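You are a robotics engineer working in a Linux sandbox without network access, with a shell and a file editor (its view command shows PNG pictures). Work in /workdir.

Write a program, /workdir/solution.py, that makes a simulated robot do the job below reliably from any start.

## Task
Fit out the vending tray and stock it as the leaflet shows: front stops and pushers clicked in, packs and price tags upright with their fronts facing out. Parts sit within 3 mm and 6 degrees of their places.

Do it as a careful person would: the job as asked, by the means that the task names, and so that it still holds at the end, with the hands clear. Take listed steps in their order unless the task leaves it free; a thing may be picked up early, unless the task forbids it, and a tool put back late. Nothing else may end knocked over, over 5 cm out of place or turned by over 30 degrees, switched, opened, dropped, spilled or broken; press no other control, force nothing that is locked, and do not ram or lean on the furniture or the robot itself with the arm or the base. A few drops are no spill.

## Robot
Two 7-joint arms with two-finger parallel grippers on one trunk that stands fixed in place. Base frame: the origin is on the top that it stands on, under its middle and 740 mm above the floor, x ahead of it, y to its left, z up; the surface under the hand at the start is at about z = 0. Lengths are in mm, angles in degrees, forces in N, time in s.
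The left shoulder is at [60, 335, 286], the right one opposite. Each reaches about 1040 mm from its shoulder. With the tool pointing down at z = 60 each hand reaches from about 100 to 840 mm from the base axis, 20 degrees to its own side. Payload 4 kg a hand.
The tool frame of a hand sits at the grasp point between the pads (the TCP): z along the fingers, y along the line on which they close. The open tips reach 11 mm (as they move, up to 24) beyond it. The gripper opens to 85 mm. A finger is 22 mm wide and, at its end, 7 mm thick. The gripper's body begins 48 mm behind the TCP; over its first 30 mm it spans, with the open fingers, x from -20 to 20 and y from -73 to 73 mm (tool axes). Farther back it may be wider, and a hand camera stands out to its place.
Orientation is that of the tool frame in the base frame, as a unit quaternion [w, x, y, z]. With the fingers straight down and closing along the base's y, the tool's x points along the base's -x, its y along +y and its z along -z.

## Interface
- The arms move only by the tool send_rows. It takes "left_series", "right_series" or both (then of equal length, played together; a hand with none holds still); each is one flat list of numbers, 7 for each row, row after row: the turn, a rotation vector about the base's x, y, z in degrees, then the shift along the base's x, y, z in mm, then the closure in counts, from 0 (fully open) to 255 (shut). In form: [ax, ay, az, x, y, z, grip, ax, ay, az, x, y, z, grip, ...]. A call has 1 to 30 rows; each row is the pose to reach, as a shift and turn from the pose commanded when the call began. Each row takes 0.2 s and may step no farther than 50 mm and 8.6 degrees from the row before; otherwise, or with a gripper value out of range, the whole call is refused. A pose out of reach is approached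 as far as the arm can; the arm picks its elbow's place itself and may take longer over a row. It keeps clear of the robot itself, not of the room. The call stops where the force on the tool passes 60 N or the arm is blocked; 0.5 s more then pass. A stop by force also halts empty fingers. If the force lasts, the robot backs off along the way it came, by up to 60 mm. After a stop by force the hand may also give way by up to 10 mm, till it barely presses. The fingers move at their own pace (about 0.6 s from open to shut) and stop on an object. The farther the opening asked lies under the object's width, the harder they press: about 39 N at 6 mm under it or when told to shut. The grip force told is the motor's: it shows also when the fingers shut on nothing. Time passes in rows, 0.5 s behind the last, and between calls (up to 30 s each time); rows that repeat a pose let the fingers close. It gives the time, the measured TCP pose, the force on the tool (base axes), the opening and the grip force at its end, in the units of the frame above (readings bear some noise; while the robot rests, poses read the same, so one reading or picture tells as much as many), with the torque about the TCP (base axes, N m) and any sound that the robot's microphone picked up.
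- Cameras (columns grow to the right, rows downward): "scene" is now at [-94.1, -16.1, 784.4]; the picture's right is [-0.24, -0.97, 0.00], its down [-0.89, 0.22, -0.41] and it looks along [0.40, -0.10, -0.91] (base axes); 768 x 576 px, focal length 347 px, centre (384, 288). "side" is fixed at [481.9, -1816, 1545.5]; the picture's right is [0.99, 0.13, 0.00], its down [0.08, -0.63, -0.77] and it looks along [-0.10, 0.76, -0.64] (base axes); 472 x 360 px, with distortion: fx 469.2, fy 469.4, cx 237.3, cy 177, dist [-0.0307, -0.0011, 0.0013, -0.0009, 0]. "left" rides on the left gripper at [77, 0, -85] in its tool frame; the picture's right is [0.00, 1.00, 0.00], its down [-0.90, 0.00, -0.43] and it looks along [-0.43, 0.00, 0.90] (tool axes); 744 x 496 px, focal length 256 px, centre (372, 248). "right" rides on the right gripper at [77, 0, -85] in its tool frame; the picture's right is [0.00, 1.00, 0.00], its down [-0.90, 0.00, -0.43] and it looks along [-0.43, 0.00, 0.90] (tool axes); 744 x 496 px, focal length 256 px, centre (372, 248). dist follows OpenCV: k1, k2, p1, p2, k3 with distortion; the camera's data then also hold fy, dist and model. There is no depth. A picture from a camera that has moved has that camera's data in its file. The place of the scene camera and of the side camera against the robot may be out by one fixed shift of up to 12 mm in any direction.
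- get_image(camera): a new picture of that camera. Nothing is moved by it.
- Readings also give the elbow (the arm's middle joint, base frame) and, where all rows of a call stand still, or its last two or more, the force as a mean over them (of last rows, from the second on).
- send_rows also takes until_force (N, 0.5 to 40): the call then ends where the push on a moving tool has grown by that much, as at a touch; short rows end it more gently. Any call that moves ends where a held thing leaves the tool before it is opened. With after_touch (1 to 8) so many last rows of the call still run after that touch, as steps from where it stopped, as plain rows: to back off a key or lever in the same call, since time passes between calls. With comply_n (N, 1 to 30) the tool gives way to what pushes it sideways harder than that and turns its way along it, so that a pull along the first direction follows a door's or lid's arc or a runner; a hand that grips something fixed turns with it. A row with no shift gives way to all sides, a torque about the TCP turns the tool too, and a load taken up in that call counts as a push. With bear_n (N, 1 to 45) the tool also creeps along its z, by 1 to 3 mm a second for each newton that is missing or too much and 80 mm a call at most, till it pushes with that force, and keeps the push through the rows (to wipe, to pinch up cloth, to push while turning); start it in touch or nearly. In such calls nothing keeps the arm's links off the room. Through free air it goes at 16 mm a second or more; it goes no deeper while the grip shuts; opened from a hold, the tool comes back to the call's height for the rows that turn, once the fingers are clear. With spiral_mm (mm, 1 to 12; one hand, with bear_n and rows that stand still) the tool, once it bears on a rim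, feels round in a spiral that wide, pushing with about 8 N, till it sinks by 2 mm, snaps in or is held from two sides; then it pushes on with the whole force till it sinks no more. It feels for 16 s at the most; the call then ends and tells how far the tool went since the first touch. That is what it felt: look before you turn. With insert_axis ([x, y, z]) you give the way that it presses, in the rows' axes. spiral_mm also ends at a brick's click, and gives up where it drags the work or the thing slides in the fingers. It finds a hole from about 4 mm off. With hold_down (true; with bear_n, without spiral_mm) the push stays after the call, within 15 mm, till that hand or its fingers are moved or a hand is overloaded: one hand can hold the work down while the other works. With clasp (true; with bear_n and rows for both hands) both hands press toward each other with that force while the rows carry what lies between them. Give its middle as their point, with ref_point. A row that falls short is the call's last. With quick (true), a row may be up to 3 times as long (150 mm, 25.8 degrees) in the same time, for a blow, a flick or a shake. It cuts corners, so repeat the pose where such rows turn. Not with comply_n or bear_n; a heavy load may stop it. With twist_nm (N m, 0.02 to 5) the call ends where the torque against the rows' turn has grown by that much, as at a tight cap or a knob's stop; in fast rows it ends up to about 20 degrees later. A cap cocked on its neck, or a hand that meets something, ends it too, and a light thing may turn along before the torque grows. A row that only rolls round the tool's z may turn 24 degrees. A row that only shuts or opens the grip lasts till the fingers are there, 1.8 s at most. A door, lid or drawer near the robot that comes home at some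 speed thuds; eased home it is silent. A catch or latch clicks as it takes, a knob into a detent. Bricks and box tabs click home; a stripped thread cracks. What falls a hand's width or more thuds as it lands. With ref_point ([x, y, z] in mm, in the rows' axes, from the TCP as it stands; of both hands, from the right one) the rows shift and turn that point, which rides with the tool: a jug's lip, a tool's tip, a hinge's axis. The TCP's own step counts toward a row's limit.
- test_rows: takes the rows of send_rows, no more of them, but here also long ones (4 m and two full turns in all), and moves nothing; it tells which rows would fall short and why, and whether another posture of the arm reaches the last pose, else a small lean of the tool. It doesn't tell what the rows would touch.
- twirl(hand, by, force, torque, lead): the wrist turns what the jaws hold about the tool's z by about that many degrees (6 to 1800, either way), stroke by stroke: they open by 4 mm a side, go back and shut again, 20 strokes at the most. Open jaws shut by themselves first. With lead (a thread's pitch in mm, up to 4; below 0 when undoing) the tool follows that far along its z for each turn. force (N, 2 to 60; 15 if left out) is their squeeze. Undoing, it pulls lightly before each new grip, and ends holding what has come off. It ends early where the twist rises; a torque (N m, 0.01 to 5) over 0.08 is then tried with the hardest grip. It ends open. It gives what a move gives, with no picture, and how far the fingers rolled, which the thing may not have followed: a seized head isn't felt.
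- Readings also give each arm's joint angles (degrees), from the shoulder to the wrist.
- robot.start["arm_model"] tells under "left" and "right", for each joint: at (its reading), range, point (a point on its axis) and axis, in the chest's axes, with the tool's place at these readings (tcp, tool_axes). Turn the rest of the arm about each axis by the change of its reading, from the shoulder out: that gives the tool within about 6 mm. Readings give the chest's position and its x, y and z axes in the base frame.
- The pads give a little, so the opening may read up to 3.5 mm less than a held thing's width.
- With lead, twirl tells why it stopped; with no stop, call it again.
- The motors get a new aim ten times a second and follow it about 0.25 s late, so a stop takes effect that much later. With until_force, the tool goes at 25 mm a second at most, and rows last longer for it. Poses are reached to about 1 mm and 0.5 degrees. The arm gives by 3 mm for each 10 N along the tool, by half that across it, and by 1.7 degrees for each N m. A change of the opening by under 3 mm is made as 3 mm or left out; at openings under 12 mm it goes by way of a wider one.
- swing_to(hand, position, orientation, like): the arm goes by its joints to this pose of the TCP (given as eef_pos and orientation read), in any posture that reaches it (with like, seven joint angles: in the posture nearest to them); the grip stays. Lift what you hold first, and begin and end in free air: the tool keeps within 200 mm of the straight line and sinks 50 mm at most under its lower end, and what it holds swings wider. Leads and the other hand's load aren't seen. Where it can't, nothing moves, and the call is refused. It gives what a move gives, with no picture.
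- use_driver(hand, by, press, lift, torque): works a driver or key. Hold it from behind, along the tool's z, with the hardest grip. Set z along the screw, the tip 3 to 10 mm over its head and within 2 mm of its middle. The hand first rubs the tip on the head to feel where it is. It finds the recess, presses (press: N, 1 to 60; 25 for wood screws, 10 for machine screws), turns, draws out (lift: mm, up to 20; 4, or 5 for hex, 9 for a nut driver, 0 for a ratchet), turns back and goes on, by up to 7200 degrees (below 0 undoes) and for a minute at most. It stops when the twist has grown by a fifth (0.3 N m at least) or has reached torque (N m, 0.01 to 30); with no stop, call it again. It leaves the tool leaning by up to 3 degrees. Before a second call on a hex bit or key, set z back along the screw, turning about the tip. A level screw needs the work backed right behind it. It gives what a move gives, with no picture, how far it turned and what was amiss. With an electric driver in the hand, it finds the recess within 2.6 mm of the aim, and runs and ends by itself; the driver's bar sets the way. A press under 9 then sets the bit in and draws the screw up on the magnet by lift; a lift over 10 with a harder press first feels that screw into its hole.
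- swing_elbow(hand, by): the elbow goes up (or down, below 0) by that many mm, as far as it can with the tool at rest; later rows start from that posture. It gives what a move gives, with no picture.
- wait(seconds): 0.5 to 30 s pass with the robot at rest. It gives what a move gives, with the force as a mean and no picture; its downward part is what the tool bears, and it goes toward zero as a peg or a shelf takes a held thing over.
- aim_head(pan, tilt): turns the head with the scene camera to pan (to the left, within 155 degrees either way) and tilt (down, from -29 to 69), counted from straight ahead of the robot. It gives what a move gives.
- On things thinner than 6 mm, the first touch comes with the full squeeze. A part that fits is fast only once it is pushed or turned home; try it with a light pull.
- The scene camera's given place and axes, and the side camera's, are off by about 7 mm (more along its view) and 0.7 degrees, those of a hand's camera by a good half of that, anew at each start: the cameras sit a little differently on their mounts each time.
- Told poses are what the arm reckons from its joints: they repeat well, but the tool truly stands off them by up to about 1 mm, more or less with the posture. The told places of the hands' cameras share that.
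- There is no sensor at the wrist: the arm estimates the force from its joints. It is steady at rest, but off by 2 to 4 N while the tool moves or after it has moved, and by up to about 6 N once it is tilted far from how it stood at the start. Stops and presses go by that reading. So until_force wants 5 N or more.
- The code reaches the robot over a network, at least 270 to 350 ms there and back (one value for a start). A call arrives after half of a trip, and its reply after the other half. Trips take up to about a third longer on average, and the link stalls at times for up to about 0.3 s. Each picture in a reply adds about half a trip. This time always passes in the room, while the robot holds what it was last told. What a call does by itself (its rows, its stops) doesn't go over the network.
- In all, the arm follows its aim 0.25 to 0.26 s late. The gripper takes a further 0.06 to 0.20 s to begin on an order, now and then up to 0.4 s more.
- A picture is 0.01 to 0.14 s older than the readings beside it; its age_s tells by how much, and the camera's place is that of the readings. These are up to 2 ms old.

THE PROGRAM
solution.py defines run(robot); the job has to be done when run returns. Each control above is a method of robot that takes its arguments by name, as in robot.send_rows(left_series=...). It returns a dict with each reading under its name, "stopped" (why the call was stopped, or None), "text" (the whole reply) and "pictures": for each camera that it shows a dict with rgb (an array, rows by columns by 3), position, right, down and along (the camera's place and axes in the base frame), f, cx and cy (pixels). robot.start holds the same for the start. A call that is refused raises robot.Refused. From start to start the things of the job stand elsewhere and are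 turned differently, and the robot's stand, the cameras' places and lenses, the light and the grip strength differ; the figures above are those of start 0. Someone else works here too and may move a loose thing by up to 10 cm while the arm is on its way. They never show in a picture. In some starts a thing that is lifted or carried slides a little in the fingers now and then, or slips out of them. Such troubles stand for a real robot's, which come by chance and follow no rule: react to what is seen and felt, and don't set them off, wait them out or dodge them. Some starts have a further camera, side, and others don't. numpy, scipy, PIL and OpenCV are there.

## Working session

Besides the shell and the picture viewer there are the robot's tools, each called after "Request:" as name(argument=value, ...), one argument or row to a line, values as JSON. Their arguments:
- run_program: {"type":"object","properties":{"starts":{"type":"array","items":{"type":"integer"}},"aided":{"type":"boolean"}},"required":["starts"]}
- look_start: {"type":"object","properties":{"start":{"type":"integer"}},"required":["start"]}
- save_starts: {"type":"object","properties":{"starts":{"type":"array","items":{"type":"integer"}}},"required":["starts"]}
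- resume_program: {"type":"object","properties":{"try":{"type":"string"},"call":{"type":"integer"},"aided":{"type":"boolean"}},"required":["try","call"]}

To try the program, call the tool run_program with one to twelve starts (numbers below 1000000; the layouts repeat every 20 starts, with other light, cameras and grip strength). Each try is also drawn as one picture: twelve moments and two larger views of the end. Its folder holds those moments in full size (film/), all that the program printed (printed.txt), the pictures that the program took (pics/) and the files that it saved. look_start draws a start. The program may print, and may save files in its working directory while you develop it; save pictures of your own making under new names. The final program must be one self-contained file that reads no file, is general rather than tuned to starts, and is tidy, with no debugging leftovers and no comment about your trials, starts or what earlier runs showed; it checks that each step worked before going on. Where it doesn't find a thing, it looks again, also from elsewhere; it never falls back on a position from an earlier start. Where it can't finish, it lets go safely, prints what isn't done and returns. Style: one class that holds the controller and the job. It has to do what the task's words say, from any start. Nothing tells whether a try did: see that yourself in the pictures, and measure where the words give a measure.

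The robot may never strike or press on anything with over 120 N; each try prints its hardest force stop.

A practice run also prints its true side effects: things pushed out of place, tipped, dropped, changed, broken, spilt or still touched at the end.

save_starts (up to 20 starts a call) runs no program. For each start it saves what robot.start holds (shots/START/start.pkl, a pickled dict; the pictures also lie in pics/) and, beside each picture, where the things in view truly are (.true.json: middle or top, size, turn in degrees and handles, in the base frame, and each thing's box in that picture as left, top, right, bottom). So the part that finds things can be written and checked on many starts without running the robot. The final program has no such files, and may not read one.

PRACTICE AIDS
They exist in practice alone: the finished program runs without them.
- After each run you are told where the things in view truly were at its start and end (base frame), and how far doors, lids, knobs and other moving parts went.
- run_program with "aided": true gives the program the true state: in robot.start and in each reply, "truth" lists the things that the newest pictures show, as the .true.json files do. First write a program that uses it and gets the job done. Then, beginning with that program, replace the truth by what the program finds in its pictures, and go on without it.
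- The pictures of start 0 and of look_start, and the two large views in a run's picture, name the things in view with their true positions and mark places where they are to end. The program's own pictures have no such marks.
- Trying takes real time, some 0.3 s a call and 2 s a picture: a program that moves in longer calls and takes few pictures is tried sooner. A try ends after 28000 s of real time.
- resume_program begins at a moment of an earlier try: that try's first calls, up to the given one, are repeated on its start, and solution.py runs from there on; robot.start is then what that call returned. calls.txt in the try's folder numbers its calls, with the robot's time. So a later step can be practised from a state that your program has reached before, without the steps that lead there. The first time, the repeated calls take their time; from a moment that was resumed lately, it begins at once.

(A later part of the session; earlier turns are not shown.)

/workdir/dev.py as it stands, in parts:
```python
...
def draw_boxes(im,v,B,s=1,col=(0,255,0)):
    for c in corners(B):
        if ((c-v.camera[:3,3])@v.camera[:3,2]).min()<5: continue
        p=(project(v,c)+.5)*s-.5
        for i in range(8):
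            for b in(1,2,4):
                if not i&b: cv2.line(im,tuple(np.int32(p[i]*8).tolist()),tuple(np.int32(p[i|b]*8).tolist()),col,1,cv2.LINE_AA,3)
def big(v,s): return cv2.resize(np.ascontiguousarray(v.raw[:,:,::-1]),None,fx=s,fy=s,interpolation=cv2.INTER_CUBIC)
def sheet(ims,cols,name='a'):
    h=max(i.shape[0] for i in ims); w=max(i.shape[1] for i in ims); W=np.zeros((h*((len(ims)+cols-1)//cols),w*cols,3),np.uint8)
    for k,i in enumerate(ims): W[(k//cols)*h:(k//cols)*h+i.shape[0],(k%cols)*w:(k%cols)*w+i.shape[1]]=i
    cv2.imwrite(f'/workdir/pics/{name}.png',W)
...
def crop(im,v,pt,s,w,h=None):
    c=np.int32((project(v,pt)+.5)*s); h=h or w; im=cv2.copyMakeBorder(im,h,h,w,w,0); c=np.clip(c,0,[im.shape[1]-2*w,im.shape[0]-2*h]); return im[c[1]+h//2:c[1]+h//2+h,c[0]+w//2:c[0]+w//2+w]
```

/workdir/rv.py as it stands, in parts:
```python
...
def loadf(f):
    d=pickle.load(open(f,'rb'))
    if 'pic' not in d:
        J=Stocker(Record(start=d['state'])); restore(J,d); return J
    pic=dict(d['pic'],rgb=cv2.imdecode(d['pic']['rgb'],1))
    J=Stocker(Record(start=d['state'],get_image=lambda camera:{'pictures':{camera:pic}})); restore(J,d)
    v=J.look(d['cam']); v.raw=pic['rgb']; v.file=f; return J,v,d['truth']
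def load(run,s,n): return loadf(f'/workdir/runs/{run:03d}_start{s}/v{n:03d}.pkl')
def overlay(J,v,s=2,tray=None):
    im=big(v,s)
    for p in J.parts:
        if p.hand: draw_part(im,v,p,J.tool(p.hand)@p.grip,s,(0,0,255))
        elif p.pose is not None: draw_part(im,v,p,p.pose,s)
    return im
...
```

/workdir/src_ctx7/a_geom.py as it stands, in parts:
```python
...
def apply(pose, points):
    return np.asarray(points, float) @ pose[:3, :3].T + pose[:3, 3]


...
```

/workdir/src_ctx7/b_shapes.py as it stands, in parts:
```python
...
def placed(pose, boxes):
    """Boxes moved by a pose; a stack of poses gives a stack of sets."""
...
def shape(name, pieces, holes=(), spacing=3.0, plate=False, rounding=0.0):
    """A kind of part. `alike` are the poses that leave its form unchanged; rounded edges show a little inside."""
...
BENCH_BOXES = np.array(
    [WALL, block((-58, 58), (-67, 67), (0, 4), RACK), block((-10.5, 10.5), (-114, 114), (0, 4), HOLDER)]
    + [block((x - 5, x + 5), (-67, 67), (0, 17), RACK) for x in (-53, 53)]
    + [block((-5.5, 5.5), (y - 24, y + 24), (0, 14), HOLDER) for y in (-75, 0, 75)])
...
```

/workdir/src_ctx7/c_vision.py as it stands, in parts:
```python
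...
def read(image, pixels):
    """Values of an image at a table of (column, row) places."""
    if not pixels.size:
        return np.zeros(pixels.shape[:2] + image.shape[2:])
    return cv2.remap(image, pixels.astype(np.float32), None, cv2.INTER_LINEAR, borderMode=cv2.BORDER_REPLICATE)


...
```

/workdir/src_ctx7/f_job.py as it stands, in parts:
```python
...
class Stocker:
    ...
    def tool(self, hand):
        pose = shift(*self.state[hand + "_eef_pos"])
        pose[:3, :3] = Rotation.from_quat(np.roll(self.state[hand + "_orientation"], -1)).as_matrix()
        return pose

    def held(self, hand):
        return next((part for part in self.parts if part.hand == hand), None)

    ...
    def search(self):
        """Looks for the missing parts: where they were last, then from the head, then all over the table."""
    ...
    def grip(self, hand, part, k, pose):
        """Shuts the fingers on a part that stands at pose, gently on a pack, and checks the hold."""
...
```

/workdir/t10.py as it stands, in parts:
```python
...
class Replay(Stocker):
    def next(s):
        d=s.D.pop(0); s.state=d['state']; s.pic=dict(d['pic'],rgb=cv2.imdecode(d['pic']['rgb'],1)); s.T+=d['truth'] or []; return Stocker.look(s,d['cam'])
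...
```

```bash
cd /workdir; cat lg.sh; ./lg.sh 16 42 255 310 | cut -c1-260 | head -70
```

```text
#!/bin/bash
# lg.sh run start from to [grep]
awk -v a=$3 -v b=$4 '$1>=a && $1<=b' runs/$(printf %03d $1)_start$2/log.txt | sed 's/  */ /g; s/STOP.* \(\[[^]]*\] e \)/STOP \1/; s/\] e \(\[[^]]*\]\)\[[^]]*\]/] e\1/; s/true-est/T-E/' | grep -E "${5:-.}" | cut -c1-150
 256.4 l 2 [474.7 73.1 78.2] e[-0.1 0. 0.2] F [-0.2 0.3 -0.3] g 53.5 0.0
 256.4 look 27 left call 117 [ 18 42 -21 96 19 46 129]
 256.4 note white divider [413.2 69.6 2.1] t90 m0.91 sh1.00 L0 
 256.4 note red price tag [462.9 -24.1 20. ] t0 m0.74 sh0.84 L12 
 256.4 note teal price tag [463. -98.7 20. ] t0 m0.67 sh0.83 L11 
 256.4 plan left 5.1 handed [476.2 73. 23. ] lean 0 open 54 cpu 0.1
 258.5 l 1 [475.9 73. 74.1] e[-0.3 -0. 0.1] F [-0.3 0. 0. ] g 53.5 0.0
 261.9 l 13 9 [476.6 73.6 37.1] e[0.4 0.6 0.1] F [-1.2 -0.8 1.1] g 53.5 0.1
 264.7 l 10 7 [476.6 72.6 20.4] e[ 0.4 -0.4 2.4] F [0.3 0.8 4.8] g 54.1 0.4
 265.8 l 1 [476.5 72.4 22.3] e[-0.1 -0.2 0.1] F [ 0. -0.3 -0.4] g 53.5 0.2
 267.1 l 2 [476.9 72.1 23.1] e[ 0.3 -0.5 0.9] F [0.2 0.8 1.3] g 40.3 38.5
 268.8 l 4 [477. 72.4 68.5] e[0.1 0.3 0.4] F [-0.5 2. -1.5] g 39.9 39.8
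 268.8 - hand_over
 276.5 l 30 [458.8 90.6 233. ] e[ 0.2 -0.1 0.3] F [-1.9 1.2 -2.1] g 39.9 39.4
 281.9 l 23 [412.2 145.3 182.2] e[ 0.3 -0.1 -0.4] F [-1.5 1.7 2.2] g 39.9 39.8
 289.7 r 28 [349. 89.9 251.4] e[ 0.5 -0. -0.1] F [-1.1 1.8 -0.1] g 20.5 0.1
 291.1 r 2 [347.9 102. 224.1] e[-0.6 -0.5 -0.2] F [-0.3 0.3 1.3] g 20.5 0.0
 294.0 r 11 9 STOP [349.2 110.8 206.7] e[ 0.7 -4.2 9.7] F [-1.5 1.2 -0.2] g 20.5 0.2
 296.6 r 5 [347.5 81.6 269.6] e[-1. 0.1 -0.1] F [-1.8 0.3 -0.9] g 20.5 0.1
 296.6 !! hand_over the taking hand met something
 296.6 == fill ['white divider at x -8, y 100'] call 131
 296.6 - free_hands
 303.5 r 28 [ -21.6 -764.4 300. ] e[-1.6 0.6 0. ] F [-1. -0.1 0.4] g 20.5 0.1
 303.5 - put_down
 303.5 !! send row 1 steps farther than a row can; nothing moved
 303.5 == fill ['white divider at x -8, y 100'] call 135
 303.5 - free_hands
 303.5 - put_down
 303.5 !! send row 1 steps farther than a row can; nothing moved
 303.5 == fill ['white divider at x -8, y 100'] call 137
 303.5 - free_hands
 303.5 - put_down
 303.5 !! send row 1 steps farther than a row can; nothing moved
 303.5 == fill ['white divider at x -8, y 100'] call 139
 303.5 - free_hands
 303.5 - put_down
 303.5 !! send row 1 steps farther than a row can; nothing moved
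 303.5 == fill ['white divider at x -8, y 100'] call 141
 303.5 - free_hands
 303.5 - put_down
 303.5 !! send row 1 steps farther than a row can; nothing moved
 303.5 == fill ['white divider at x -8, y 100'] call 143
 303.5 - free_hands
 303.5 - put_down
 303.5 !! send row 1 steps farther than a row can; nothing moved
 303.5 == fill ['white divider at x -8, y 100'] call 145
 303.5 - free_hands
 303.5 - put_down
 303.5 !! send row 1 steps farther than a row can; nothing moved
 303.5 == fill ['white divider at x -8, y 100'] call 147
 303.5 - free_hands
 303.5 - put_down
 303.5 !! send row 1 steps farther than a row can; nothing moved
 303.5 == fill ['white divider at x -8, y 100'] call 149
 303.5 - free_hands
 303.5 - put_down
 303.5 !! send row 1 steps farther than a row can; nothing moved
 303.5 == fill ['white divider at x -8, y 100'] call 151
 303.5 - free_hands
 303.5 - put_down
 303.5 !! send row 1 steps farther than a row can; nothing moved
 303.5 == fill ['white divider at x -8, y 100'] call 153
 303.5 - free_hands
 303.5 - put_down
 303.5 !! send row 1 steps farther than a row can; nothing moved
 303.5 - withdraw
 303.5 - free_hands
 303.5 - put_down
 303.5 !! send row 1 steps farther than a row can; nothing moved
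 303.5 - withdraw
```

```bash
cd /workdir; export OMP_NUM_THREADS=1; python3 - <<'E'
from rv import *
J=loadf('runs/016_start42/c0131.pkl'); p=J.held('left'); T=J.tool('left'); P=T@p.grip
print('tool',T.round(2)); print('part mid',apply(P,p.shape.middle),P.round(2)); print('grip',p.grip.round(2), p.shape.grasps.contact[p.grasp])
print(J.tool('right').round(2))
E
grep -n "281.9\|294.0" runs/016_start42/log.txt | cut -c1-300; ls runs/016_start42/film | head -20
```

```text
tool [[ -1.     0.02   0.   413.6 ]
 [  0.     0.44  -0.9  148.4 ]
 [ -0.02  -0.9   -0.44 179.  ]
 [  0.     0.     0.     1.  ]]
part mid [349.93 129.7  168.56] [[  1.    -0.    -0.02 350.31]
 [ -0.     0.9   -0.44 138.43]
 [  0.02   0.44   0.9  150.57]
 [  0.     0.     0.     1.  ]]
grip [[-1.    0.    0.   63.78]
 [ 0.    0.   -1.   20.  ]
 [-0.   -1.    0.   21.1 ]
 [ 0.    0.    0.    1.  ]] [63.  0. 20.]
[[ -1.    -0.    -0.   347.5 ]
 [ -0.     0.91   0.42  81.6 ]
 [  0.     0.42  -0.91 269.6 ]
 [  0.     0.     0.     1.  ]]
211: 281.9    l 23   [412.2 145.3 182.2] e [ 0.3 -0.1 -0.4][-0.3 -0.   0.1] F [-1.5  1.7  2.2] g 39.9 39.8
214: 294.0    r 11 9 STOP  row 11 (right hand): the force on the tool changed by as much as [349.2 110.8 206.7] e [ 0.7 -4.2  9.7][-0.  -0.4 -0. ] F [-1.5  1.2 -0.2] g 20.5 0.2
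00_0s.png
01_15s.png
02_35s.png
03_53s.png
04_72s.png
05_91s.png
06_140s.png
07_170s.png
08_203s.png
09_243s.png
10_294s.png
11_328s.png
```

```bash
cd /workdir; ./lg.sh 16 49 0 900 '!!|OK|==|- |plan|pusher' | sed -n '/pusher at x 6, y 70/,$p' | head -120
```

```text
 459.4 == fill ['orange pusher at x 6, y 70'] call 220
 459.4 plan left 6.1 handed [ 240.9 -300.3 25.1] lean 0 open 54 cpu 0.3
 459.4 plan left 0.7 [372.8 331.8 59.1] lean 0 open 18 cpu 1.0
 459.4 plan left 0.7 [466.6 378.5 59.1] lean 0 open 18 cpu 0.8
 459.4 plan left 0.7 [466.6 378.5 59.1] lean 0 open 18 cpu 0.8
 468.6 note orange pusher [471.8 373.4 25. ] t0 m1.02 sh1.00 L73 
 468.6 note orange pusher [378.5 329.9 25. ] t0 m0.98 sh1.00 L113 
 468.6 plan left -0.8 [461.7 376.4 59.1] lean 0 open 18 cpu 0.8
 472.7 note orange pusher [472. 373.6 25. ] t0 m1.01 sh1.00 L81 
 472.7 note orange pusher [378.7 330. 25. ] t0 m0.97 sh1.00 L134 
 472.7 plan left -0.8 [462. 376.7 59.1] lean 0 open 18 cpu 0.8
 494.0 - press
 501.5 OK orange pusher at x 6, y 70
 501.5 == fill ['orange pusher at x 6, y 0'] call 242
 501.5 plan left 6.3 handed [ 240.9 -300.3 25.1] lean 0 open 54 cpu 0.3
 501.5 plan left 0.6 [368.2 330.6 59.1] lean 0 open 18 cpu 1.0
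 501.5 plan left 0.6 [368.2 330.6 59.1] lean 0 open 18 cpu 1.0
 509.0 note orange pusher [378.5 331.4 25. ] t0 m1.03 sh1.00 L71 
 509.0 plan left -0.7 [368. 332. 59.1] lean 0 open 18 cpu 1.0
 513.0 note orange pusher [378.7 331.3 25. ] t0 m1.03 sh1.00 L82 
 513.0 plan left -0.7 [368.2 331.8 59.1] lean 0 open 18 cpu 1.0
 522.5 !! send the pusher left the hand
 522.5 == fill ['orange pusher at x 6, y 0'] call 252
 522.5 - free_hands
 523.2 - search
 523.2 - view_of
 526.6 note orange pusher [366.3 286.5 3.1] t116 m0.73 sh0.99 L84 
 526.6 plan left 6.6 handed [ 240.9 -300.3 25.1] lean 0 open 54 cpu 0.3
 526.6 plan left 7.7 handed [367.9 294.1 25.5] lean 11 open 54 cpu 0.7
 526.6 plan left 1.8 [ 240.9 -300.3 25.1] lean 0 open 54 cpu 0.3
 535.1 note orange pusher [ 257.6 -300.9 12.5] t90 m0.88 sh1.00 L106 
 535.1 plan left 5.0 handed [ 239.4 -300.1 25.1] lean 0 open 54 cpu 0.3
 538.1 note orange pusher [ 229.5 -352.4 12.5] t90 m0.88 sh0.79 L95 
 538.1 plan left 5.9 handed [ 216.3 -352.9 25.1] lean 0 open 54 cpu 0.2
 542.2 note orange pusher [ 228.9 -352.4 12.5] t90 m0.85 sh1.00 L105 
 542.2 plan left 5.4 handed [ 215.6 -352.8 25.1] lean 0 open 54 cpu 0.2
 545.1 note orange pusher [ 228.8 -352.3 12.4] t90 m0.92 sh1.00 L141 
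 545.1 plan left 5.4 handed [ 215.6 -352.8 25.1] lean 0 open 54 cpu 0.2
 554.1 - hand_over
 598.1 - press
 607.2 OK orange pusher at x 6, y 0
 607.2 == fill ['orange pusher at x 6, y -70'] call 297
 607.2 plan right 7.4 handed [367.1 290.1 29.2] lean 4 open 54 cpu 0.8
 607.2 plan right 1.6 [367.1 290.1 29.2] lean 4 open 54 cpu 0.4
 613.1 note orange pusher [368.2 289.7 12.5] t90 m0.66 sh1.00 L96 
 613.1 plan left inf [338.7 289.9 2. ] lean 90 open 18 cpu 0.2
 613.1 !! pick the pusher cannot be grasped where it is
 613.1 == fill ['orange pusher at x 6, y -70'] call 300
 613.1 - free_hands
 613.1 - search
 613.1 plan left inf [338.7 289.9 2. ] lean 90 open 18 cpu 0.2
 613.1 plan left inf [338.7 289.9 2. ] lean 90 open 18 cpu 0.2
 613.1 - move_aside
 613.1 plan left inf [338.7 289.9 2. ] lean 90 open 18 cpu 0.2
 613.1 plan right 0.5 [463.6 26.7 47.2] lean 0 open 18 cpu 0.9
 620.5 plan right -0.8 [463.8 25.6 47.2] lean 0 open 18 cpu 0.9
 624.3 plan right -0.8 [463.6 25.2 47.2] lean 0 open 18 cpu 0.9
 633.7 - put_down
 645.8 plan left inf [338.7 289.9 2. ] lean 90 open 18 cpu 0.2
 645.8 plan left inf [338.7 289.9 2. ] lean 90 open 18 cpu 0.2
 645.8 - move_aside
 645.8 plan left inf [338.7 289.9 2. ] lean 90 open 18 cpu 0.2
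 645.8 plan right 0.5 [464.4 -49.7 47.2] lean 0 open 18 cpu 0.8
 652.4 plan right -0.8 [463.7 -49.3 47.2] lean 0 open 18 cpu 0.8
 656.3 plan right -0.8 [463.6 -49.3 47.2] lean 0 open 18 cpu 0.9
 665.6 - put_down
 678.9 plan left inf [338.7 289.9 2. ] lean 90 open 18 cpu 0.2
 678.9 plan left inf [338.7 289.9 2. ] lean 90 open 18 cpu 0.2
 678.9 - move_aside
 678.9 plan left inf [338.7 289.9 2. ] lean 90 open 18 cpu 0.2
 678.9 plan right 0.5 [ 464.4 -124.2 47.2] lean 0 open 18 cpu 0.8
 684.9 plan right -0.8 [ 463.4 -124.2 47.2] lean 0 open 18 cpu 0.8
 688.0 plan right -0.8 [ 463.5 -124.6 47.2] lean 0 open 18 cpu 0.8
 697.0 - put_down
 710.3 plan left inf [338.7 289.9 2. ] lean 90 open 18 cpu 0.2
 710.3 plan left inf [338.7 289.9 2. ] lean 90 open 18 cpu 0.2
 710.3 - move_aside
 710.3 plan left inf [338.7 289.9 2. ] lean 90 open 18 cpu 0.2
 710.3 plan right 1.1 [ 162.3 -204.1 79.8] lean 30 open 39 cpu 0.7
 717.2 plan right -0.4 [ 163.9 -204. 79.8] lean 30 open 39 cpu 0.6
 720.2 plan right -0.3 [ 163.9 -203.9 79.8] lean 30 open 39 cpu 0.6
 729.7 - put_down
 748.1 plan left inf [338.7 289.9 2. ] lean 90 open 18 cpu 0.2
 748.1 plan left inf [338.7 289.9 2. ] lean 90 open 18 cpu 0.2
 748.1 - move_aside
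 748.1 plan left inf [338.7 289.9 2. ] lean 90 open 18 cpu 0.2
 748.1 plan right 0.5 [ 439.2 -259.3 74.7] lean 0 open 39 cpu 0.7
 755.1 plan right -0.8 [ 434.8 -262.7 74.7] lean 0 open 39 cpu 0.7
 758.2 plan right -0.8 [ 435. -262.1 74.7] lean 0 open 39 cpu 0.7
 767.5 - put_down
 779.1 plan left inf [338.7 289.9 2. ] lean 90 open 18 cpu 0.2
 779.1 plan left inf [338.7 289.9 2. ] lean 90 open 18 cpu 0.2
 779.1 - move_aside
 779.1 plan left inf [338.7 289.9 2. ] lean 90 open 18 cpu 0.2
 779.1 plan right 0.6 [ 342.9 -300. 72.7] lean 15 open 64 cpu 0.8
 785.0 plan right -0.7 [ 342. -298.9 72.7] lean 15 open 64 cpu 0.9
 788.2 plan right -0.7 [ 341.7 -299.2 72.7] lean 15 open 64 cpu 0.9
 797.6 - put_down
 808.4 plan left inf [338.7 289.9 2. ] lean 90 open 18 cpu 0.2
 808.4 plan left inf [338.7 289.9 2. ] lean 90 open 18 cpu 0.2
 808.4 - move_aside
 808.4 plan left inf [338.7 289.9 2. ] lean 90 open 18 cpu 0.2
 808.4 plan right 1.3 [ 179.3 -312.6 71.9] lean 30 open 64 cpu 0.8
 813.8 plan right 0.1 [ 178.6 -312.7 71.9] lean 30 open 64 cpu 0.8
 816.9 plan right 0.1 [ 178.3 -313. 71.9] lean 30 open 64 cpu 0.8
 826.3 - put_down
 837.3 plan left inf [338.7 289.9 2. ] lean 90 open 18 cpu 0.2
 837.3 plan left inf [338.7 289.9 2. ] lean 90 open 18 cpu 0.2
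 837.3 - move_aside
 837.3 plan left inf [338.7 289.9 2. ] lean 90 open 18 cpu 0.2
 837.3 !! move_aside what is in the way cannot be grasped
 837.3 == fill ['orange pusher at x 6, y -70'] call 406
 837.3 - free_hands
 841.8 - search
 841.8 plan left inf [338.7 289.9 2. ] lean 90 open 18 cpu 0.2
 841.8 plan left inf [338.7 289.9 2. ] lean 90 open 18 cpu 0.2
 841.8 - move_aside
 841.8 plan left inf [338.7 289.9 2. ] lean 90 open 18 cpu 0.2
 841.8 !! move_aside what is in the way cannot be grasped
 841.8 == fill ['orange pusher at x 6, y -70'] call 407
```

```bash
cd /workdir; export OMP_NUM_THREADS=1; ./lg.sh 16 49 520 615 'look'; cat dev.py | head -60
```

```text
 526.6 look 44 left call 256 [-32 13 -34 113 9 57 144]
 535.1 look 45 left call 259 [ 79 56 15 47 -13 78 -65]
 538.1 look 46 left call 262 [ 80 59 14 52 -13 70 -65]
 542.2 look 47 left call 265 [ 80 66 15 25 -14 90 -75]
 545.1 look 48 left call 268 [ 81 68 15 32 -14 80 -74]
 591.1 look 49 right call 287 [ 13 35 -48 112 34 49 11] HELD 
 613.1 look 50 right call 300 [ 53 62 -37 41 33 79 2]
import pickle,glob,json,time,sys
for f in sorted(glob.glob('/workdir/src/[a-f]_*.py')): exec(compile(open(f).read(),f,'exec'))
np.set_printoptions(precision=2,suppress=True,linewidth=170)
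def tool_of(r,h):
    T=shift(*r[h+'_eef_pos']); T[:3,:3]=Rotation.from_quat(r[h+'_orientation'],scalar_first=True).as_matrix(); return T
def hand_view(pic,r,h,name=''):
    v=make_view(pic); v.hand=h; v.name=name; v.tool=tool_of(r,h); v.raw=pic['rgb']; v.gap=r[h+'_finger_gap']
    v.screens=placed(v.tool,gripper_boxes(v.gap)[:-3]); v.blind=box_mask(v,grown(v.screens,4)); return v
def snapview(f,h):
    d=pickle.load(open(f,'rb')); return hand_view(d['pic'],d['r'],h,f.split('snap_')[1][:-4])
def calib(views,tray):
    S=[]
    for v in views:
        sc,p=match_tray(v,tray[:2,3],30,[np.degrees(np.arctan2(tray[1,0],tray[0,0]))],1.5)
        p,e,n=fit_lines(v,STRIPES,p,np.array([5,5,8,1,1,2.]),reaches=(7,4,2)); S.append((v,e)); v.q=(round(sc,2),n)
    return calibrate(S,tray)
def setcam(v,mounts):
    v.camera=v.told@mounts[v.hand]; v.blind=box_mask(v,grown(v.screens,1.5))
def draw_boxes(im,v,B,s=1,col=(0,255,0)):
    for c in corners(B):
        if ((c-v.camera[:3,3])@v.camera[:3,2]).min()<5: continue
        p=(project(v,c)+.5)*s-.5
        for i in range(8):
            for b in(1,2,4):
                if not i&b: cv2.line(im,tuple(np.int32(p[i]*8).tolist()),tuple(np.int32(p[i|b]*8).tolist()),col,1,cv2.LINE_AA,3)
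def big(v,s): return cv2.resize(np.ascontiguousarray(v.raw[:,:,::-1]),None,fx=s,fy=s,interpolation=cv2.INTER_CUBIC)
def sheet(ims,cols,name='a'):
    h=max(i.shape[0] for i in ims); w=max(i.shape[1] for i in ims); W=np.zeros((h*((len(ims)+cols-1)//cols),w*cols,3),np.uint8)
    for k,i in enumerate(ims): W[(k//cols)*h:(k//cols)*h+i.shape[0],(k%cols)*w:(k%cols)*w+i.shape[1]]=i
    cv2.imwrite(f'/workdir/pics/{name}.png',W)
def pyaw(T): return np.degrees(np.arctan2(T[1,0],T[0,0]))
def ortho(v,frame,a,b,plane,val,s=8,gain=1.0,gamma=.7):
    """a: (axis,from,to) across ; b: (axis,from,to) down ; plane axis = val"""
    ua=np.arange(a[1],a[2],np.sign(a[2]-a[1])/s); ub=np.arange(b[1],b[2],np.sign(b[2]-b[1])/s)
    P=np.zeros((len(ub),len(ua),3)); P[...,a[0]]=ua[None]; P[...,b[0]]=ub[:,None]; P[...,plane]=val
    px=project(v,apply(frame,P)).astype(np.float32)
    im=cv2.remap(np.ascontiguousarray(v.raw[:,:,::-1]),px[...,0],px[...,1],cv2.INTER_CUBIC)
    im=np.clip(255*(im/255.*gain)**gamma,0,255).astype(np.uint8)
    st=1 if s>=10 else 2 if s>=5 else 10 if s>=1.5 else 20; lab=5 if s>=10 else 10 if s>=4 else 20 if s>=2 else 100 if s<1.5 else 50
    for k,(ax,f,t) in enumerate((a,b)):
        for u in range(int(min(f,t)),int(max(f,t))+1):
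            if u%st: continue
            p=int(round(abs(u-f)*s)); L=12 if u%lab==0 else 5
            cv2.line(im,(p,0) if k==0 else (0,p),(p,L) if k==0 else (L,p),(0,255,255),1)
            if u%lab==0: cv2.putText(im,str(u),(p-12,24) if k==0 else (14,p+4),0,.4,(0,255,255),1)
    return im
def draw_part(im,v,part,pose,s,col=(0,255,0)):
    o=apply(inverse(pose),v.camera[:3,3]); L=part.shape.edges; d=np.linalg.norm(L[:,:3]-o,axis=1)
    L=L[piece_hits(o,unit(L[:,:3]-o),part.shape.pieces)[0]>d-.7]
    for p in (project(v,apply(pose,L[:,:3]))+.5)*s-.5:
        if np.abs(p).max()<1e4: cv2.circle(im,tuple(np.int32(p*8).tolist()),8,col,-1,cv2.LINE_AA,3)
def crop(im,v,pt,s,w,h=None):
    c=np.int32((project(v,pt)+.5)*s); h=h or w; im=cv2.copyMakeBorder(im,h,h,w,w,0); c=np.clip(c,0,[im.shape[1]-2*w,im.shape[0]-2*h]); return im[c[1]+h//2:c[1]+h//2+h,c[0]+w//2:c[0]+w//2+w]
```

```bash
cd /workdir; export OMP_NUM_THREADS=1; python3 - <<'E'
from rv import *
ims=[]
for n in (44,50):
    J,v,t=load(16,49,n); s=5 if n==50 else 6
    ims.append(crop(big(v,s),v,(368,290,15),s,520)); im=overlay(J,v,s); draw_boxes(im,v,placed(J.bench,BENCH_BOXES[1:5]),s,(255,0,0)); ims.append(crop(im,v,(368,290,15),s,520))
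sheet(ims,2)
E
```

```text
(no output)
```

View /workdir/pics/a.png

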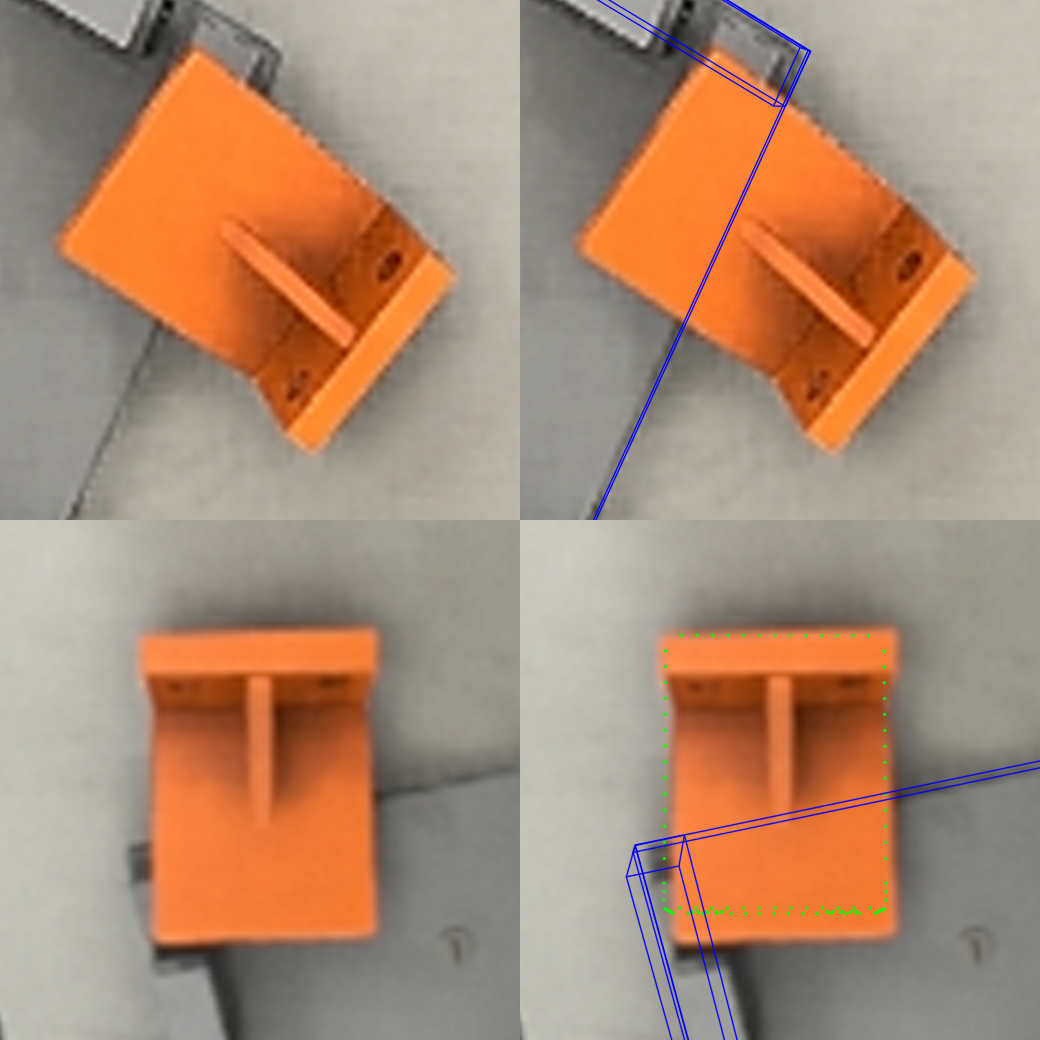

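```bash
cd /workdir; ./lg.sh 16 48 0 1300 '!!|OK|==|^ *[0-9.]+ - |pack|STIR|LOW|tray' | sed -n '/fill ..teal small pack at x -22/,$p' | grep -v "note.*\(red large\)" | head -90
```

```text
 812.7 == fill ['teal small pack at x -22, y -70'] call 418
 820.4 note teal small pack [ 334.7 -162.4 37. ] t0 m0.81 sh1.00 L4 
 820.4 note teal small pack [ 342.3 -256.4 37. ] t0 m0.72 sh1.00 L7 
 824.1 note teal small pack [ 334.5 -162.3 37. ] t0 m0.80 sh1.00 L5 
 824.1 note teal small pack [ 343.5 -257.1 36.8] t3 m0.71 sh1.00 L7 
 837.4 tray [0. 0.1 0. ][ 0. 0. -0.] 
 845.0 LOW [-0.4 0.1 -0.1]
 849.5 tray [-0. -0.3 0. ][0. 0. 0.] 
 849.5 FIT teal small pack m0.76 sh0.99 L5 [-0.1 0.5 0. ] 0.3 
 849.5 OK teal small pack at x -22, y -70
 849.5 == fill ['teal small pack at x -49, y -70'] call 439
 855.9 note teal small pack [ 342.4 -256.5 37. ] t0 m0.83 sh1.00 L5 
 859.2 note teal small pack [ 343.3 -256.9 37. ] t2 m0.79 sh1.00 L4 
 872.8 !! send the small pack left the hand
 872.8 == fill ['teal small pack at x -49, y -70'] call 451
 872.8 - free_hands
 872.8 - search
 872.8 - view_of
 874.7 note teal small pack [ 311. -144.8 12.5] t90 m0.80 sh1.00 L10 
 881.7 note teal small pack [ 311. -144. 14.6] t91 m0.65 sh1.00 L12 
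 885.5 note teal small pack [ 311. -142.2 14.4] t90 m0.64 sh1.00 L21 
 894.8 - hand_over
 930.8 tray [0. 0.3 0. ][ 0. 0. -0.1] 
 948.3 STIR True [ 0.1 0.8 26.7] -> [ 2.6 -0.7 25.2] 10s
 965.0 STIR True [ 3. -0.8 24.8] -> [ 5. -2.6 23.3] 15s
 981.9 STIR True [ 5.9 -2.6 22.4] -> [ 7.9 -4.2 20.9] 15s
1000.7 STIR False [ 8.4 -4.3 20.5] -> [ 7.8 -4.1 20.1] 17s
1000.7 LOW [ 7.8 -4.1 20.1]
1000.7 !! seat the small pack does not go into its place
1000.7 == fill ['teal small pack at x -49, y -70'] call 515
1000.7 - free_hands
1003.5 - put_down
1018.6 - search
1022.3 note teal small pack [ 384.9 -332.4 37. ] t0 m0.82 sh1.00 L6 
1025.7 note teal small pack [ 385.1 -332.5 37. ] t0 m0.79 sh1.00 L6 
1040.8 tray [ 0.2 -0.1 0. ][ 0. 0. -0.1] 
1062.7 STIR False [-0.1 -0.1 73.5] -> [-0.1 -0.1 73.3] 18s
1062.7 LOW [-0.1 -0.1 73.3]
1062.7 !! seat the small pack does not go into its place
1062.7 == fill ['teal small pack at x -49, y -70'] call 546
1062.7 - free_hands
1062.7 - put_down
1076.6 - search
1084.5 note teal small pack [ 456.2 -350.3 37. ] t0 m0.80 sh1.00 L4 
1087.5 note teal small pack [ 456.6 -351.1 36.7] t2 m0.78 sh1.00 L4 
1102.4 tray [0. 0.1 0. ][0. 0. 0.] 
1111.6 LOW [-0.1 0.7 -0.3]
1117.1 tray [-0. -0. 0.][ 0. 0. -0.] 
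1117.1 FIT teal small pack m0.70 sh0.89 L5 [-1.3 1.4 -0. ] 0.3 
1117.1 OK teal small pack at x -49, y -70
1117.1 == fill ['red large pack at x -36, y 0'] call 572
1142.8 tray [-0.5 -0.1 0. ][0. 0. 0.1] 
1151.7 LOW [ 0.7 -0.4 -0. ]
1156.6 tray [0.2 0.1 0. ][ 0. 0. -0.1] 
1156.6 FIT red large pack m0.80 sh0.95 L4 [ 0.1 -0.2 0. ] 0.4 
1156.6 OK red large pack at x -36, y 0
1156.6 - inspect
1156.6 - view_of
1159.0 - view_of
1165.4 tray [-0.3 0. 0. ][0. 0. 0.] 
1165.4 tray [0. 0. 0.][0. 0. 0.] same
1165.4 FIT purple small pack m0.80 sh0.79 L2 [ 0.4 -0. -0. ] 0.1 
1165.4 FIT purple small pack m0.75 sh0.87 L2 [-0.2 -0.1 -0. ] 0.2 
1165.4 FIT teal small pack m0.72 sh0.80 L1 [-1.2 1.8 -0. ] 0.2 
1165.4 FIT teal small pack m0.76 sh0.86 L5 [-0.5 0.9 -0. ] 0.1 
1165.4 FIT red large pack m0.83 sh0.96 L11 [-0.3 -0.1 0. ] 0.3 
1165.4 - view_of
1168.0 - view_of
1172.1 tray [0. 0. 0.][0. 0. 0.] same
1172.1 tray [-0. -0.2 0. ][ 0. 0. -0.] 
1172.1 FIT teal small pack m0.76 sh0.37 L1 [-1.1 0.7 -0. ] 0.2 
1172.1 - withdraw
1172.1 - free_hands
```

```bash
cd /workdir; ./lg.sh 16 52 0 1300 '!!|OK|==|^ *[0-9.]+ - |STIR|LOW|tray|plan' | awk '/fill ..white divider at x -8, y 40/{p=1} /OK white divider at x -8, y 40/{p=0;print} /fill ..orange pusher at x 6, y 70/{p=1} /OK orange pusher at x 6, y 0/{p=0;print} p' | grep -v plan | head -90; ./lg.sh 16 55 0 1300 '!!|test|unwind'
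```

```text
 224.0 == fill ['white divider at x -8, y 40'] call 94
 249.0 tray [ 0.1 -0.1 0. ][ 0. 0. -0.] 
 271.5 STIR False [-0.3 -0.8 13.1] -> [ 0.7 0.3 13.2] 17s
 271.5 LOW [ 0.7 0.3 13.2]
 271.5 !! seat the divider does not go into its place
 271.5 == fill ['white divider at x -8, y 40'] call 120
 271.5 - free_hands
 274.5 - put_down
 287.0 - search
 320.6 tray [0.5 0.2 0. ][0. 0. 0.] 
 327.3 LOW [-0. -0. 0.2]
 332.1 tray [-0.3 0.2 0. ][ 0. 0. -0.] 
 332.1 OK white divider at x -8, y 40
 554.8 == fill ['orange pusher at x 6, y 70'] call 262
 582.0 tray [ 0.7 -0.4 0. ][0. 0. 0.] 
 605.7 STIR False [-0.1 -0.2 9.4] -> [ 0.6 -0.1 9.5] 18s
 605.7 LOW [ 0.6 -0.1 9.5]
 605.7 !! seat the pusher does not go into its place
 605.7 == fill ['orange pusher at x 6, y 70'] call 287
 605.7 - free_hands
 608.7 - put_down
 622.3 - search
 646.3 tray [0.4 0.2 0. ][ 0. 0. -0.1] 
 669.4 STIR False [-0.4 0.1 9.4] -> [0.1 0.2 9.4] 17s
 669.4 LOW [0.1 0.2 9.4]
 669.4 !! seat the pusher does not go into its place
 669.4 == fill ['orange pusher at x 6, y 70'] call 318
 669.4 - free_hands
 672.4 - put_down
 676.4 !! send the pusher left the hand
 676.4 == fill ['orange pusher at x 6, y 70'] call 321
 676.4 - free_hands
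 676.4 - search
 676.4 - view_of
 714.6 tray [ 0.3 -0.2 0. ][0. 0. 0.] 
 724.0 STIR True [-0.4 0. 4.4] -> [-0.5 0.2 1.4] 3s
 725.7 LOW [-0.4 0.2 1.2]
 725.7 - press
 732.2 OK orange pusher at x 6, y 70
 732.2 == fill ['orange pusher at x 6, y 0'] call 351
 750.2 - hand_over
 770.1 !! hand_over the taking hand met something
 770.1 == fill ['orange pusher at x 6, y 0'] call 368
 770.1 - free_hands
 777.8 - put_down
 792.5 - search
 809.8 - hand_over
 842.2 tray [-0.5 0.2 0. ][ 0. 0. -0.] 
 850.3 LOW [-0.2 -0.4 1.1]
 850.3 - press
 856.6 OK orange pusher at x 6, y 0
 0.0 test l 24 [-20. 765. 300.] every row is in reach
 6.7 test r 24 [ -20. -765. 300.] every row is in reach
 750.0 test l 24 [ 144.8 -323.6 145. ] left hand would fall short: row 24 (row 24: the arm would meet the other arm; short by 9.0 mm and 6.0 degrees; 
 750.0 test l 24 [ 144.8 -323.6 145. ] left hand would fall short: row 24 (row 24: the arm would meet the other arm; short by 8.0 mm and 4.0 degrees; 
 750.0 test l 24 [ 144.8 -323.6 145. ] left hand would fall short: row 24 (row 24: the arm would meet the other arm; short by 9.0 mm and 5.0 degrees; 
 750.0 test l 24 [ 144.8 -323.6 145. ] left hand would fall short: row 24 (row 24: the arm would meet the other arm; short by 8.0 mm and 4.0 degrees; 
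 750.0 !! pick no clear way for the left hand
 750.0 - unwind
 773.3 test l 34 [ 144.8 -323.6 145. ] left hand would fall short: row 17 (row 17: the arm would meet the other arm; short by 5.0 mm and 0.0 degrees; 
 773.3 test l 44 [ 144.8 -323.6 145. ] left hand would fall short: row 21, 22 (row 21: the arm would meet the other arm; short by 12.0 mm and 0.0 degr
 773.3 test l 29 [ 144.8 -323.6 145. ] left hand would fall short: row 29 (row 29: the arm would meet the other arm; short by 8.0 mm and 1.0 degrees; 
 773.3 !! pick no clear way for the left hand
 773.3 - unwind
```

```bash
cd /workdir; ./lg.sh 16 52 554 610 | grep -v "^ *[0-9.]* l 6 " | head -50; ./lg.sh 16 52 622 730 'plan|look|note|STOP'
```

```text
 554.8 l 4 [ 168.6 -120.6 97. ] e[-0.2 -0.2 0. ] F [-2.2 -0.8 -0.3] g 10.9 0.0
 554.8 OK blue front stop at x -72, y -70
 554.8 == fill ['orange pusher at x 6, y 70'] call 262
 554.8 plan left 0.6 [437.9 252.5 59.1] lean 0 open 18 cpu 1.2
 554.8 plan right 3.4 [125.9 231.3 61.5] lean 15 open 18 cpu 0.9
 554.8 plan right 7.4 handed [ 177.8 -469.2 29.6] lean 30 open 54 cpu 0.2
 554.8 plan left 0.6 [437.9 252.5 59.1] lean 0 open 18 cpu 1.2
 563.9 l 14 [437.7 252.1 145.4] e[-0.2 -0.4 0.4] F [-1.2 0.2 0.8] g 17.9 0.1
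 563.9 look 45 left call 265 [-22 31 -47 111 28 51 64]
 563.9 note orange pusher [447.6 251.2 25. ] t0 m0.97 sh1.00 L71 
 563.9 plan left -0.8 [437.3 253.5 59.1] lean 0 open 18 cpu 1.2
 568.3 l 1 [437.5 254.4 113.7] e[ 0.2 0.9 -0.4] F [-1.7 -1.1 1.7] g 17.9 0.0
 568.3 look 46 left call 268 [-19 33 -43 113 32 46 60]
 568.3 note orange pusher [447.5 250.9 25. ] t0 m0.96 sh1.00 L81 
 568.3 plan left -0.8 [437.2 253.2 59.1] lean 0 open 18 cpu 1.2
 571.4 l 1 [436.7 253.2 109.2] e[-0.5 0. -0.9] F [-1. -4.6 0.2] g 17.9 0.0
 574.9 l 13 9 [436.8 253.3 58.8] e[-0.4 0.1 -0.3] F [-1.1 -1.6 1.6] g 17.9 0.1
 576.5 l 2 [436.9 253.3 59. ] e[-0.3 0.1 -0.1] F [-1.1 -1.6 1.6] g 3.9 39.5
 577.9 l 3 [436.6 253.5 103.8] e[-0.3 0.2 -0.2] F [-1.9 -1.3 0.9] g 3.9 39.7
 582.0 l 13 [228.7 20.8 118.5] e[-0.9 0.5 -0.5] F [-0.8 -2.8 0.2] g 3.9 39.6
 582.0 look 47 left call 275 [ 31 28 -41 119 27 42 1] HELD 
 582.0 tray [ 0.7 -0.4 0. ][0. 0. 0.] 
 583.6 l 1 [230.2 19.6 116.4] e[-0.1 -0.4 -0.6] F [-3.2 -0.9 -1.3] g 3.9 40.1
 586.3 l 9 8 [230.6 19.7 82.8] e[ 0.3 -0.3 -0.2] F [-2.9 -1.8 1.5] g 3.9 40.3
 588.2 l 12 7 STOP [230.2 19.8 80.4] e[-0.1 -0.2 14.4] F [-0.1 -0.7 1. ] g 3.9 39.6
 605.7 l 2 [230.9 19.9 80.5] e[0.7 0.1 0.1] F [-2. -2.2 1.4] g 3.9 39.6
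 605.7 STIR False [-0.1 -0.2 9.4] -> [ 0.6 -0.1 9.5] 18s
 605.7 LOW [ 0.6 -0.1 9.5]
 605.7 !! seat the pusher does not go into its place
 605.7 == fill ['orange pusher at x 6, y 70'] call 287
 605.7 - free_hands
 608.7 l 11 14 [231.7 19.9 130.8] e[0.8 0. 0.3] F [-1.9 -2.4 0.5] g 3.9 39.6
 608.7 - put_down
 622.3 plan left 0.2 [519.6 182.3 69.5] lean 0 open 18 cpu 1.4
 622.3 plan right 3.4 [125.9 231.3 61.5] lean 15 open 18 cpu 0.8
 622.3 plan right 7.4 handed [ 177.8 -469.2 29.6] lean 30 open 54 cpu 0.2
 627.2 look 48 left call 296 [ 12 33 -8 93 6 54 -53]
 627.2 note orange pusher [514.3 191.4 25. ] t0 m1.01 sh1.00 L70 
 627.2 plan left -0.8 [519.6 182.4 59.1] lean 0 open 18 cpu 1.3
 630.7 look 49 left call 299 [ 13 36 -8 95 6 50 -53]
 630.7 note orange pusher [514. 191.4 25. ] t0 m0.98 sh1.00 L79 
 630.7 plan left -0.8 [519.3 182.3 59.1] lean 0 open 18 cpu 1.3
 646.3 look 50 left call 306 [ 31 28 -40 118 27 42 1] HELD 
 652.0 l 12 7 STOP [230.3 19.8 80.2] e[-0.4 0.1 14.4] F [-1. -1.4 4.6] g 3.9 39.1
 678.1 look 51 left call 324 [-18 21 -46 106 18 60 56]
 678.1 note orange pusher [378.4 128.1 12.5] t90 m0.69 sh1.00 L92 
 678.1 plan left 6.2 handed [362.5 137.1 25.1] lean 0 open 54 cpu 0.4
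 678.1 plan right 3.4 [125.9 231.3 61.5] lean 15 open 18 cpu 0.8
 678.1 plan right 7.4 handed [ 177.8 -469.2 29.6] lean 30 open 54 cpu 0.2
 678.1 plan right 1.5 [126.8 228.2 59.1] lean 0 open 18 cpu 0.8
 697.9 look 52 right call 330 [ 68 36 -19 91 8 40 -161]
 697.9 note orange pusher [135.1 239.1 25. ] t0 m0.99 sh1.00 L74 
 697.9 plan right 1.4 [126.4 231.5 61.5] lean 15 open 18 cpu 0.8
 701.0 look 53 right call 333 [ 70 38 -14 93 4 36 -157]
 701.0 note orange pusher [135.1 239. 25. ] t0 m0.98 sh1.00 L82 
 701.0 plan right 1.4 [126.5 231.3 61.5] lean 15 open 18 cpu 0.8
 714.6 look 54 right call 340 [ 46 21 -14 126 -7 21 -142] HELD 
 721.0 r 12 7 STOP [230.6 15. 77.7] e[-0.4 0. 9.4] F [-0.6 -0.5 2. ] g 3.9 40.2
 725.7 r 5 7 STOP [230.6 15.2 74.5] e[ 0.2 -0.2 6.2] F [-0.7 -0.4 2.2] g 3.9 39.6
```

```bash
cd /workdir; python3 - <<'E'
import glob,re
for f in sorted(glob.glob('runs/01[2-6]_start*/log.txt')):
    L=open(f).read().split('\n')
    for i,l in enumerate(L):
        if 'left the hand' in l:
            prev=[x for x in L[max(0,i-4):i] if re.match(r' *[\d.]+ +[lr] \d',x)][-1:]
            name=l.split('the ')[1].split(' left')[0]
            nx=next((x for x in L[i:i+400] if 'note' in x and name in x),'')
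            ctx=[x.split('- ')[1] for x in L[max(0,i-8):i] if re.match(r' *[\d.]+ - ',x)]
            p=re.search(r'([lr] \d+).*?(\[.*?\])',prev[0]) if prev else None
            print(f.split('/')[1],l[:6],name,ctx,'prev',p and (p[1],p[2]),'->',re.sub(' +',' ',nx)[:90].split(name)[-1])
E
```

```text
013_start2  762.5 small pack [] prev ('l 2', '[ 194.4 -388.7   81.5]') ->  [ 193.6 -384.5 37. ] t0 m0.79 sh1.00 L4 true-est [ 0.4 -0.5 
013_start2  806.1 small pack [] prev ('l 4', '[ 191.6 -386.6  127.2]') ->  [ 152. -410. 12.5] t90 m0.80 sh1.00 L7 true-est [ 1. -1. 0.5
013_start23  284.2 front stop [] prev ('l 2', '[141.2  23.7  43. ]') ->  [168.6 24.5 2.6] t115 m0.84 sh1.00 L67 true-est [-2.6 1.5 6.4]
013_start23  731.4 pusher ['put_down'] prev ('r 4', '[ 133.2 -511.3  105.9]') ->  [ 230. -523.9 12.5] t90 m0.88 sh1.00 L98 
013_start26  177.5 divider [] prev ('l 2', '[397.6 193.4  50.5]') ->  [399.9 193.6 24.1] t0 m0.86 sh1.00 L0 true-est [ 0.1 -0.6 -0.1] 
013_start26  208.6 divider [] prev ('l 3', '[399.  193.9  95. ]') ->  [367.8 72.2 32. ] t0 m0.78 sh1.00 L0 true-est [ 0.2 -0.2 0. ] ya
013_start26 1033.9 small pack [] prev ('l 2', '[ 428.4 -247.4   79.4]') ->  [ 442.7 -264.8 37. ] t0 m0.91 sh1.00 L0 true-est [-0.7 0.8 -0.
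013_start28  137.4 divider [] prev ('l 2', '[397.8 259.   50.6]') ->  [397.8 258.8 24. ] t0 m0.88 sh1.00 L0 true-est [ 0.2 0.2 -0. ] y
013_start28  642.8 pusher [] prev ('l 2', '[370.7 520.5  59. ]') ->  [365.6 523.6 25. ] t0 m0.98 sh1.00 L61 true-est [0.4 0.4 0. ] ya
013_start28  767.7 pusher [] prev ('l 2', '[370.4 520.7  59. ]') ->  [360.2 519.4 25. ] t0 m1.01 sh1.00 L59 true-est [-0.2 0.6 -0. ] 
013_start28 1368.1 pusher [] prev ('l 2', '[370.7 519.5  59.1]') ->  [400.8 521.6 12.5] t90 m0.90 sh1.00 L81 true-est [0.2 0.4 0.5] y
013_start30  219.1 divider [] prev ('l 2', '[348.  226.8  50.4]') ->  [349.6 227.2 24.1] t0 m0.89 sh1.00 L0 true-est [-0.6 -0.2 -0.1] 
013_start33  341.1 front stop [] prev ('r 4', '[277.8 219.3  85.7]') ->  [224.4 220.3 2.6] t115 m1.01 sh1.00 L78 true-est [-1.4 0.7 0.4
013_start33  544.0 pusher [] prev ('l 3', '[325.9 337.1 104.2]') ->  [419.7 248.1 24.1] t90 m0.66 sh1.00 L55 true-est [-4.7 -2.1 5.9]
013_start37  907.1 small pack [] prev ('l 3', '[ 319.4 -319.2  115.9]') ->  [ 270.5 -267.6 25. ] t90 m0.80 sh1.00 L0 true-est [-0.5 -0.4
013_start4  634.4 pusher [] prev ('r 2', '[ 142.  -364.3   29. ]') ->  [ 141.4 -363.6 25. ] t0 m0.94 sh1.00 L67 
013_start4  686.5 pusher ['put_down'] prev ('r 3', '[ 140.2 -361.7   73.8]') ->  [ 285.3 -453.6 12.5] t90 m0.88 sh1.00 L76 
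013_start4 1135.5 large pack ['put_down'] prev ('r 4', '[248.2   4.4 156.8]') ->  [ 428.4 -179. 34. ] t90 m0.77 sh1.00 L0 true-est [ 0.6 0. -0. ]
015_start28  199.1 divider [] prev ('l 3', '[397.7 293.1  95.2]') ->  [343.3 38.2 14. ] t90 m0.83 sh0.92 L0 true-est [-0.3 -0.2 8. ] y
016_start41  282.8 divider [] prev ('l 2', '[399.5 277.3  50.4]') ->  [398.6 276.3 24.4] t0 m0.91 sh1.00 L0 
016_start41  316.9 divider [] prev ('l 3', '[398.  276.9  95.2]') ->  [357.6 127. 14.5] t96 m0.80 sh0.92 L0 
016_start41  578.1 front stop [] prev ('l 4', '[300.5 408.7  89.2]') ->  [338.4 381.9 7. ] t90 m0.89 sh1.00 L68 
016_start41 1064.9 small pack [] prev ('l 4', '[374.5 440.5 118.8]') ->  [389.6 374.7 37. ] t0 m0.73 sh1.00 L3 
016_start48  872.8 small pack [] prev ('l 3', '[ 343.6 -256.9  116.9]') ->  [ 311. -144.8 12.5] t90 m0.80 sh1.00 L10 
016_start49  522.5 pusher [] prev ('l 2', '[368.2 331.5  59.3]') ->  [366.3 286.5 3.1] t116 m0.73 sh0.99 L84 
016_start50  280.3 divider [] prev ('l 4', '[353.9 260.8  95.7]') ->  [353.5 257.4 11.3] t82 m0.74 sh0.92 L0 
016_start50  775.4 price tag [] prev ('r 2', '[412.1  25.1  47.7]') ->  [412. 25.8 20.1] t0 m0.86 sh0.98 L0 
016_start50 1080.8 large pack [] prev ('r 4', '[ 402.1 -390.5  144.9]') ->  [ 403.9 -391.8 52.5] t0 m0.95 sh1.00 L0 
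016_start52  406.0 front stop [] prev ('r 4', '[166.9 163.   85.7]') ->  [166.5 169.7 15. ] t0 m1.00 sh1.00 L58 
016_start52  676.4 pusher ['free_hands', 'put_down'] prev ('l 11', '[231.5  19.7 130.3]') ->  [378.4 128.1 12.5] t90 m0.69 sh1.00 L92 
016_start57  227.2 divider [] prev ('l 2', '[350.3 333.5  48.6]') ->  [350. 333.1 20. ] t0 m0.89 sh1.00 L0 
016_start57  262.3 divider [] prev ('l 4', '[351.8 332.3  94.4]') ->  [276.8 40.1 32. ] t0 m0.88 sh1.00 L0 
016_start57  610.3 front stop [] prev ('l 2', '[169.6 297.4  36.1]') ->  [183.2 332.6 7. ] t90 m0.83 sh1.00 L67 
```

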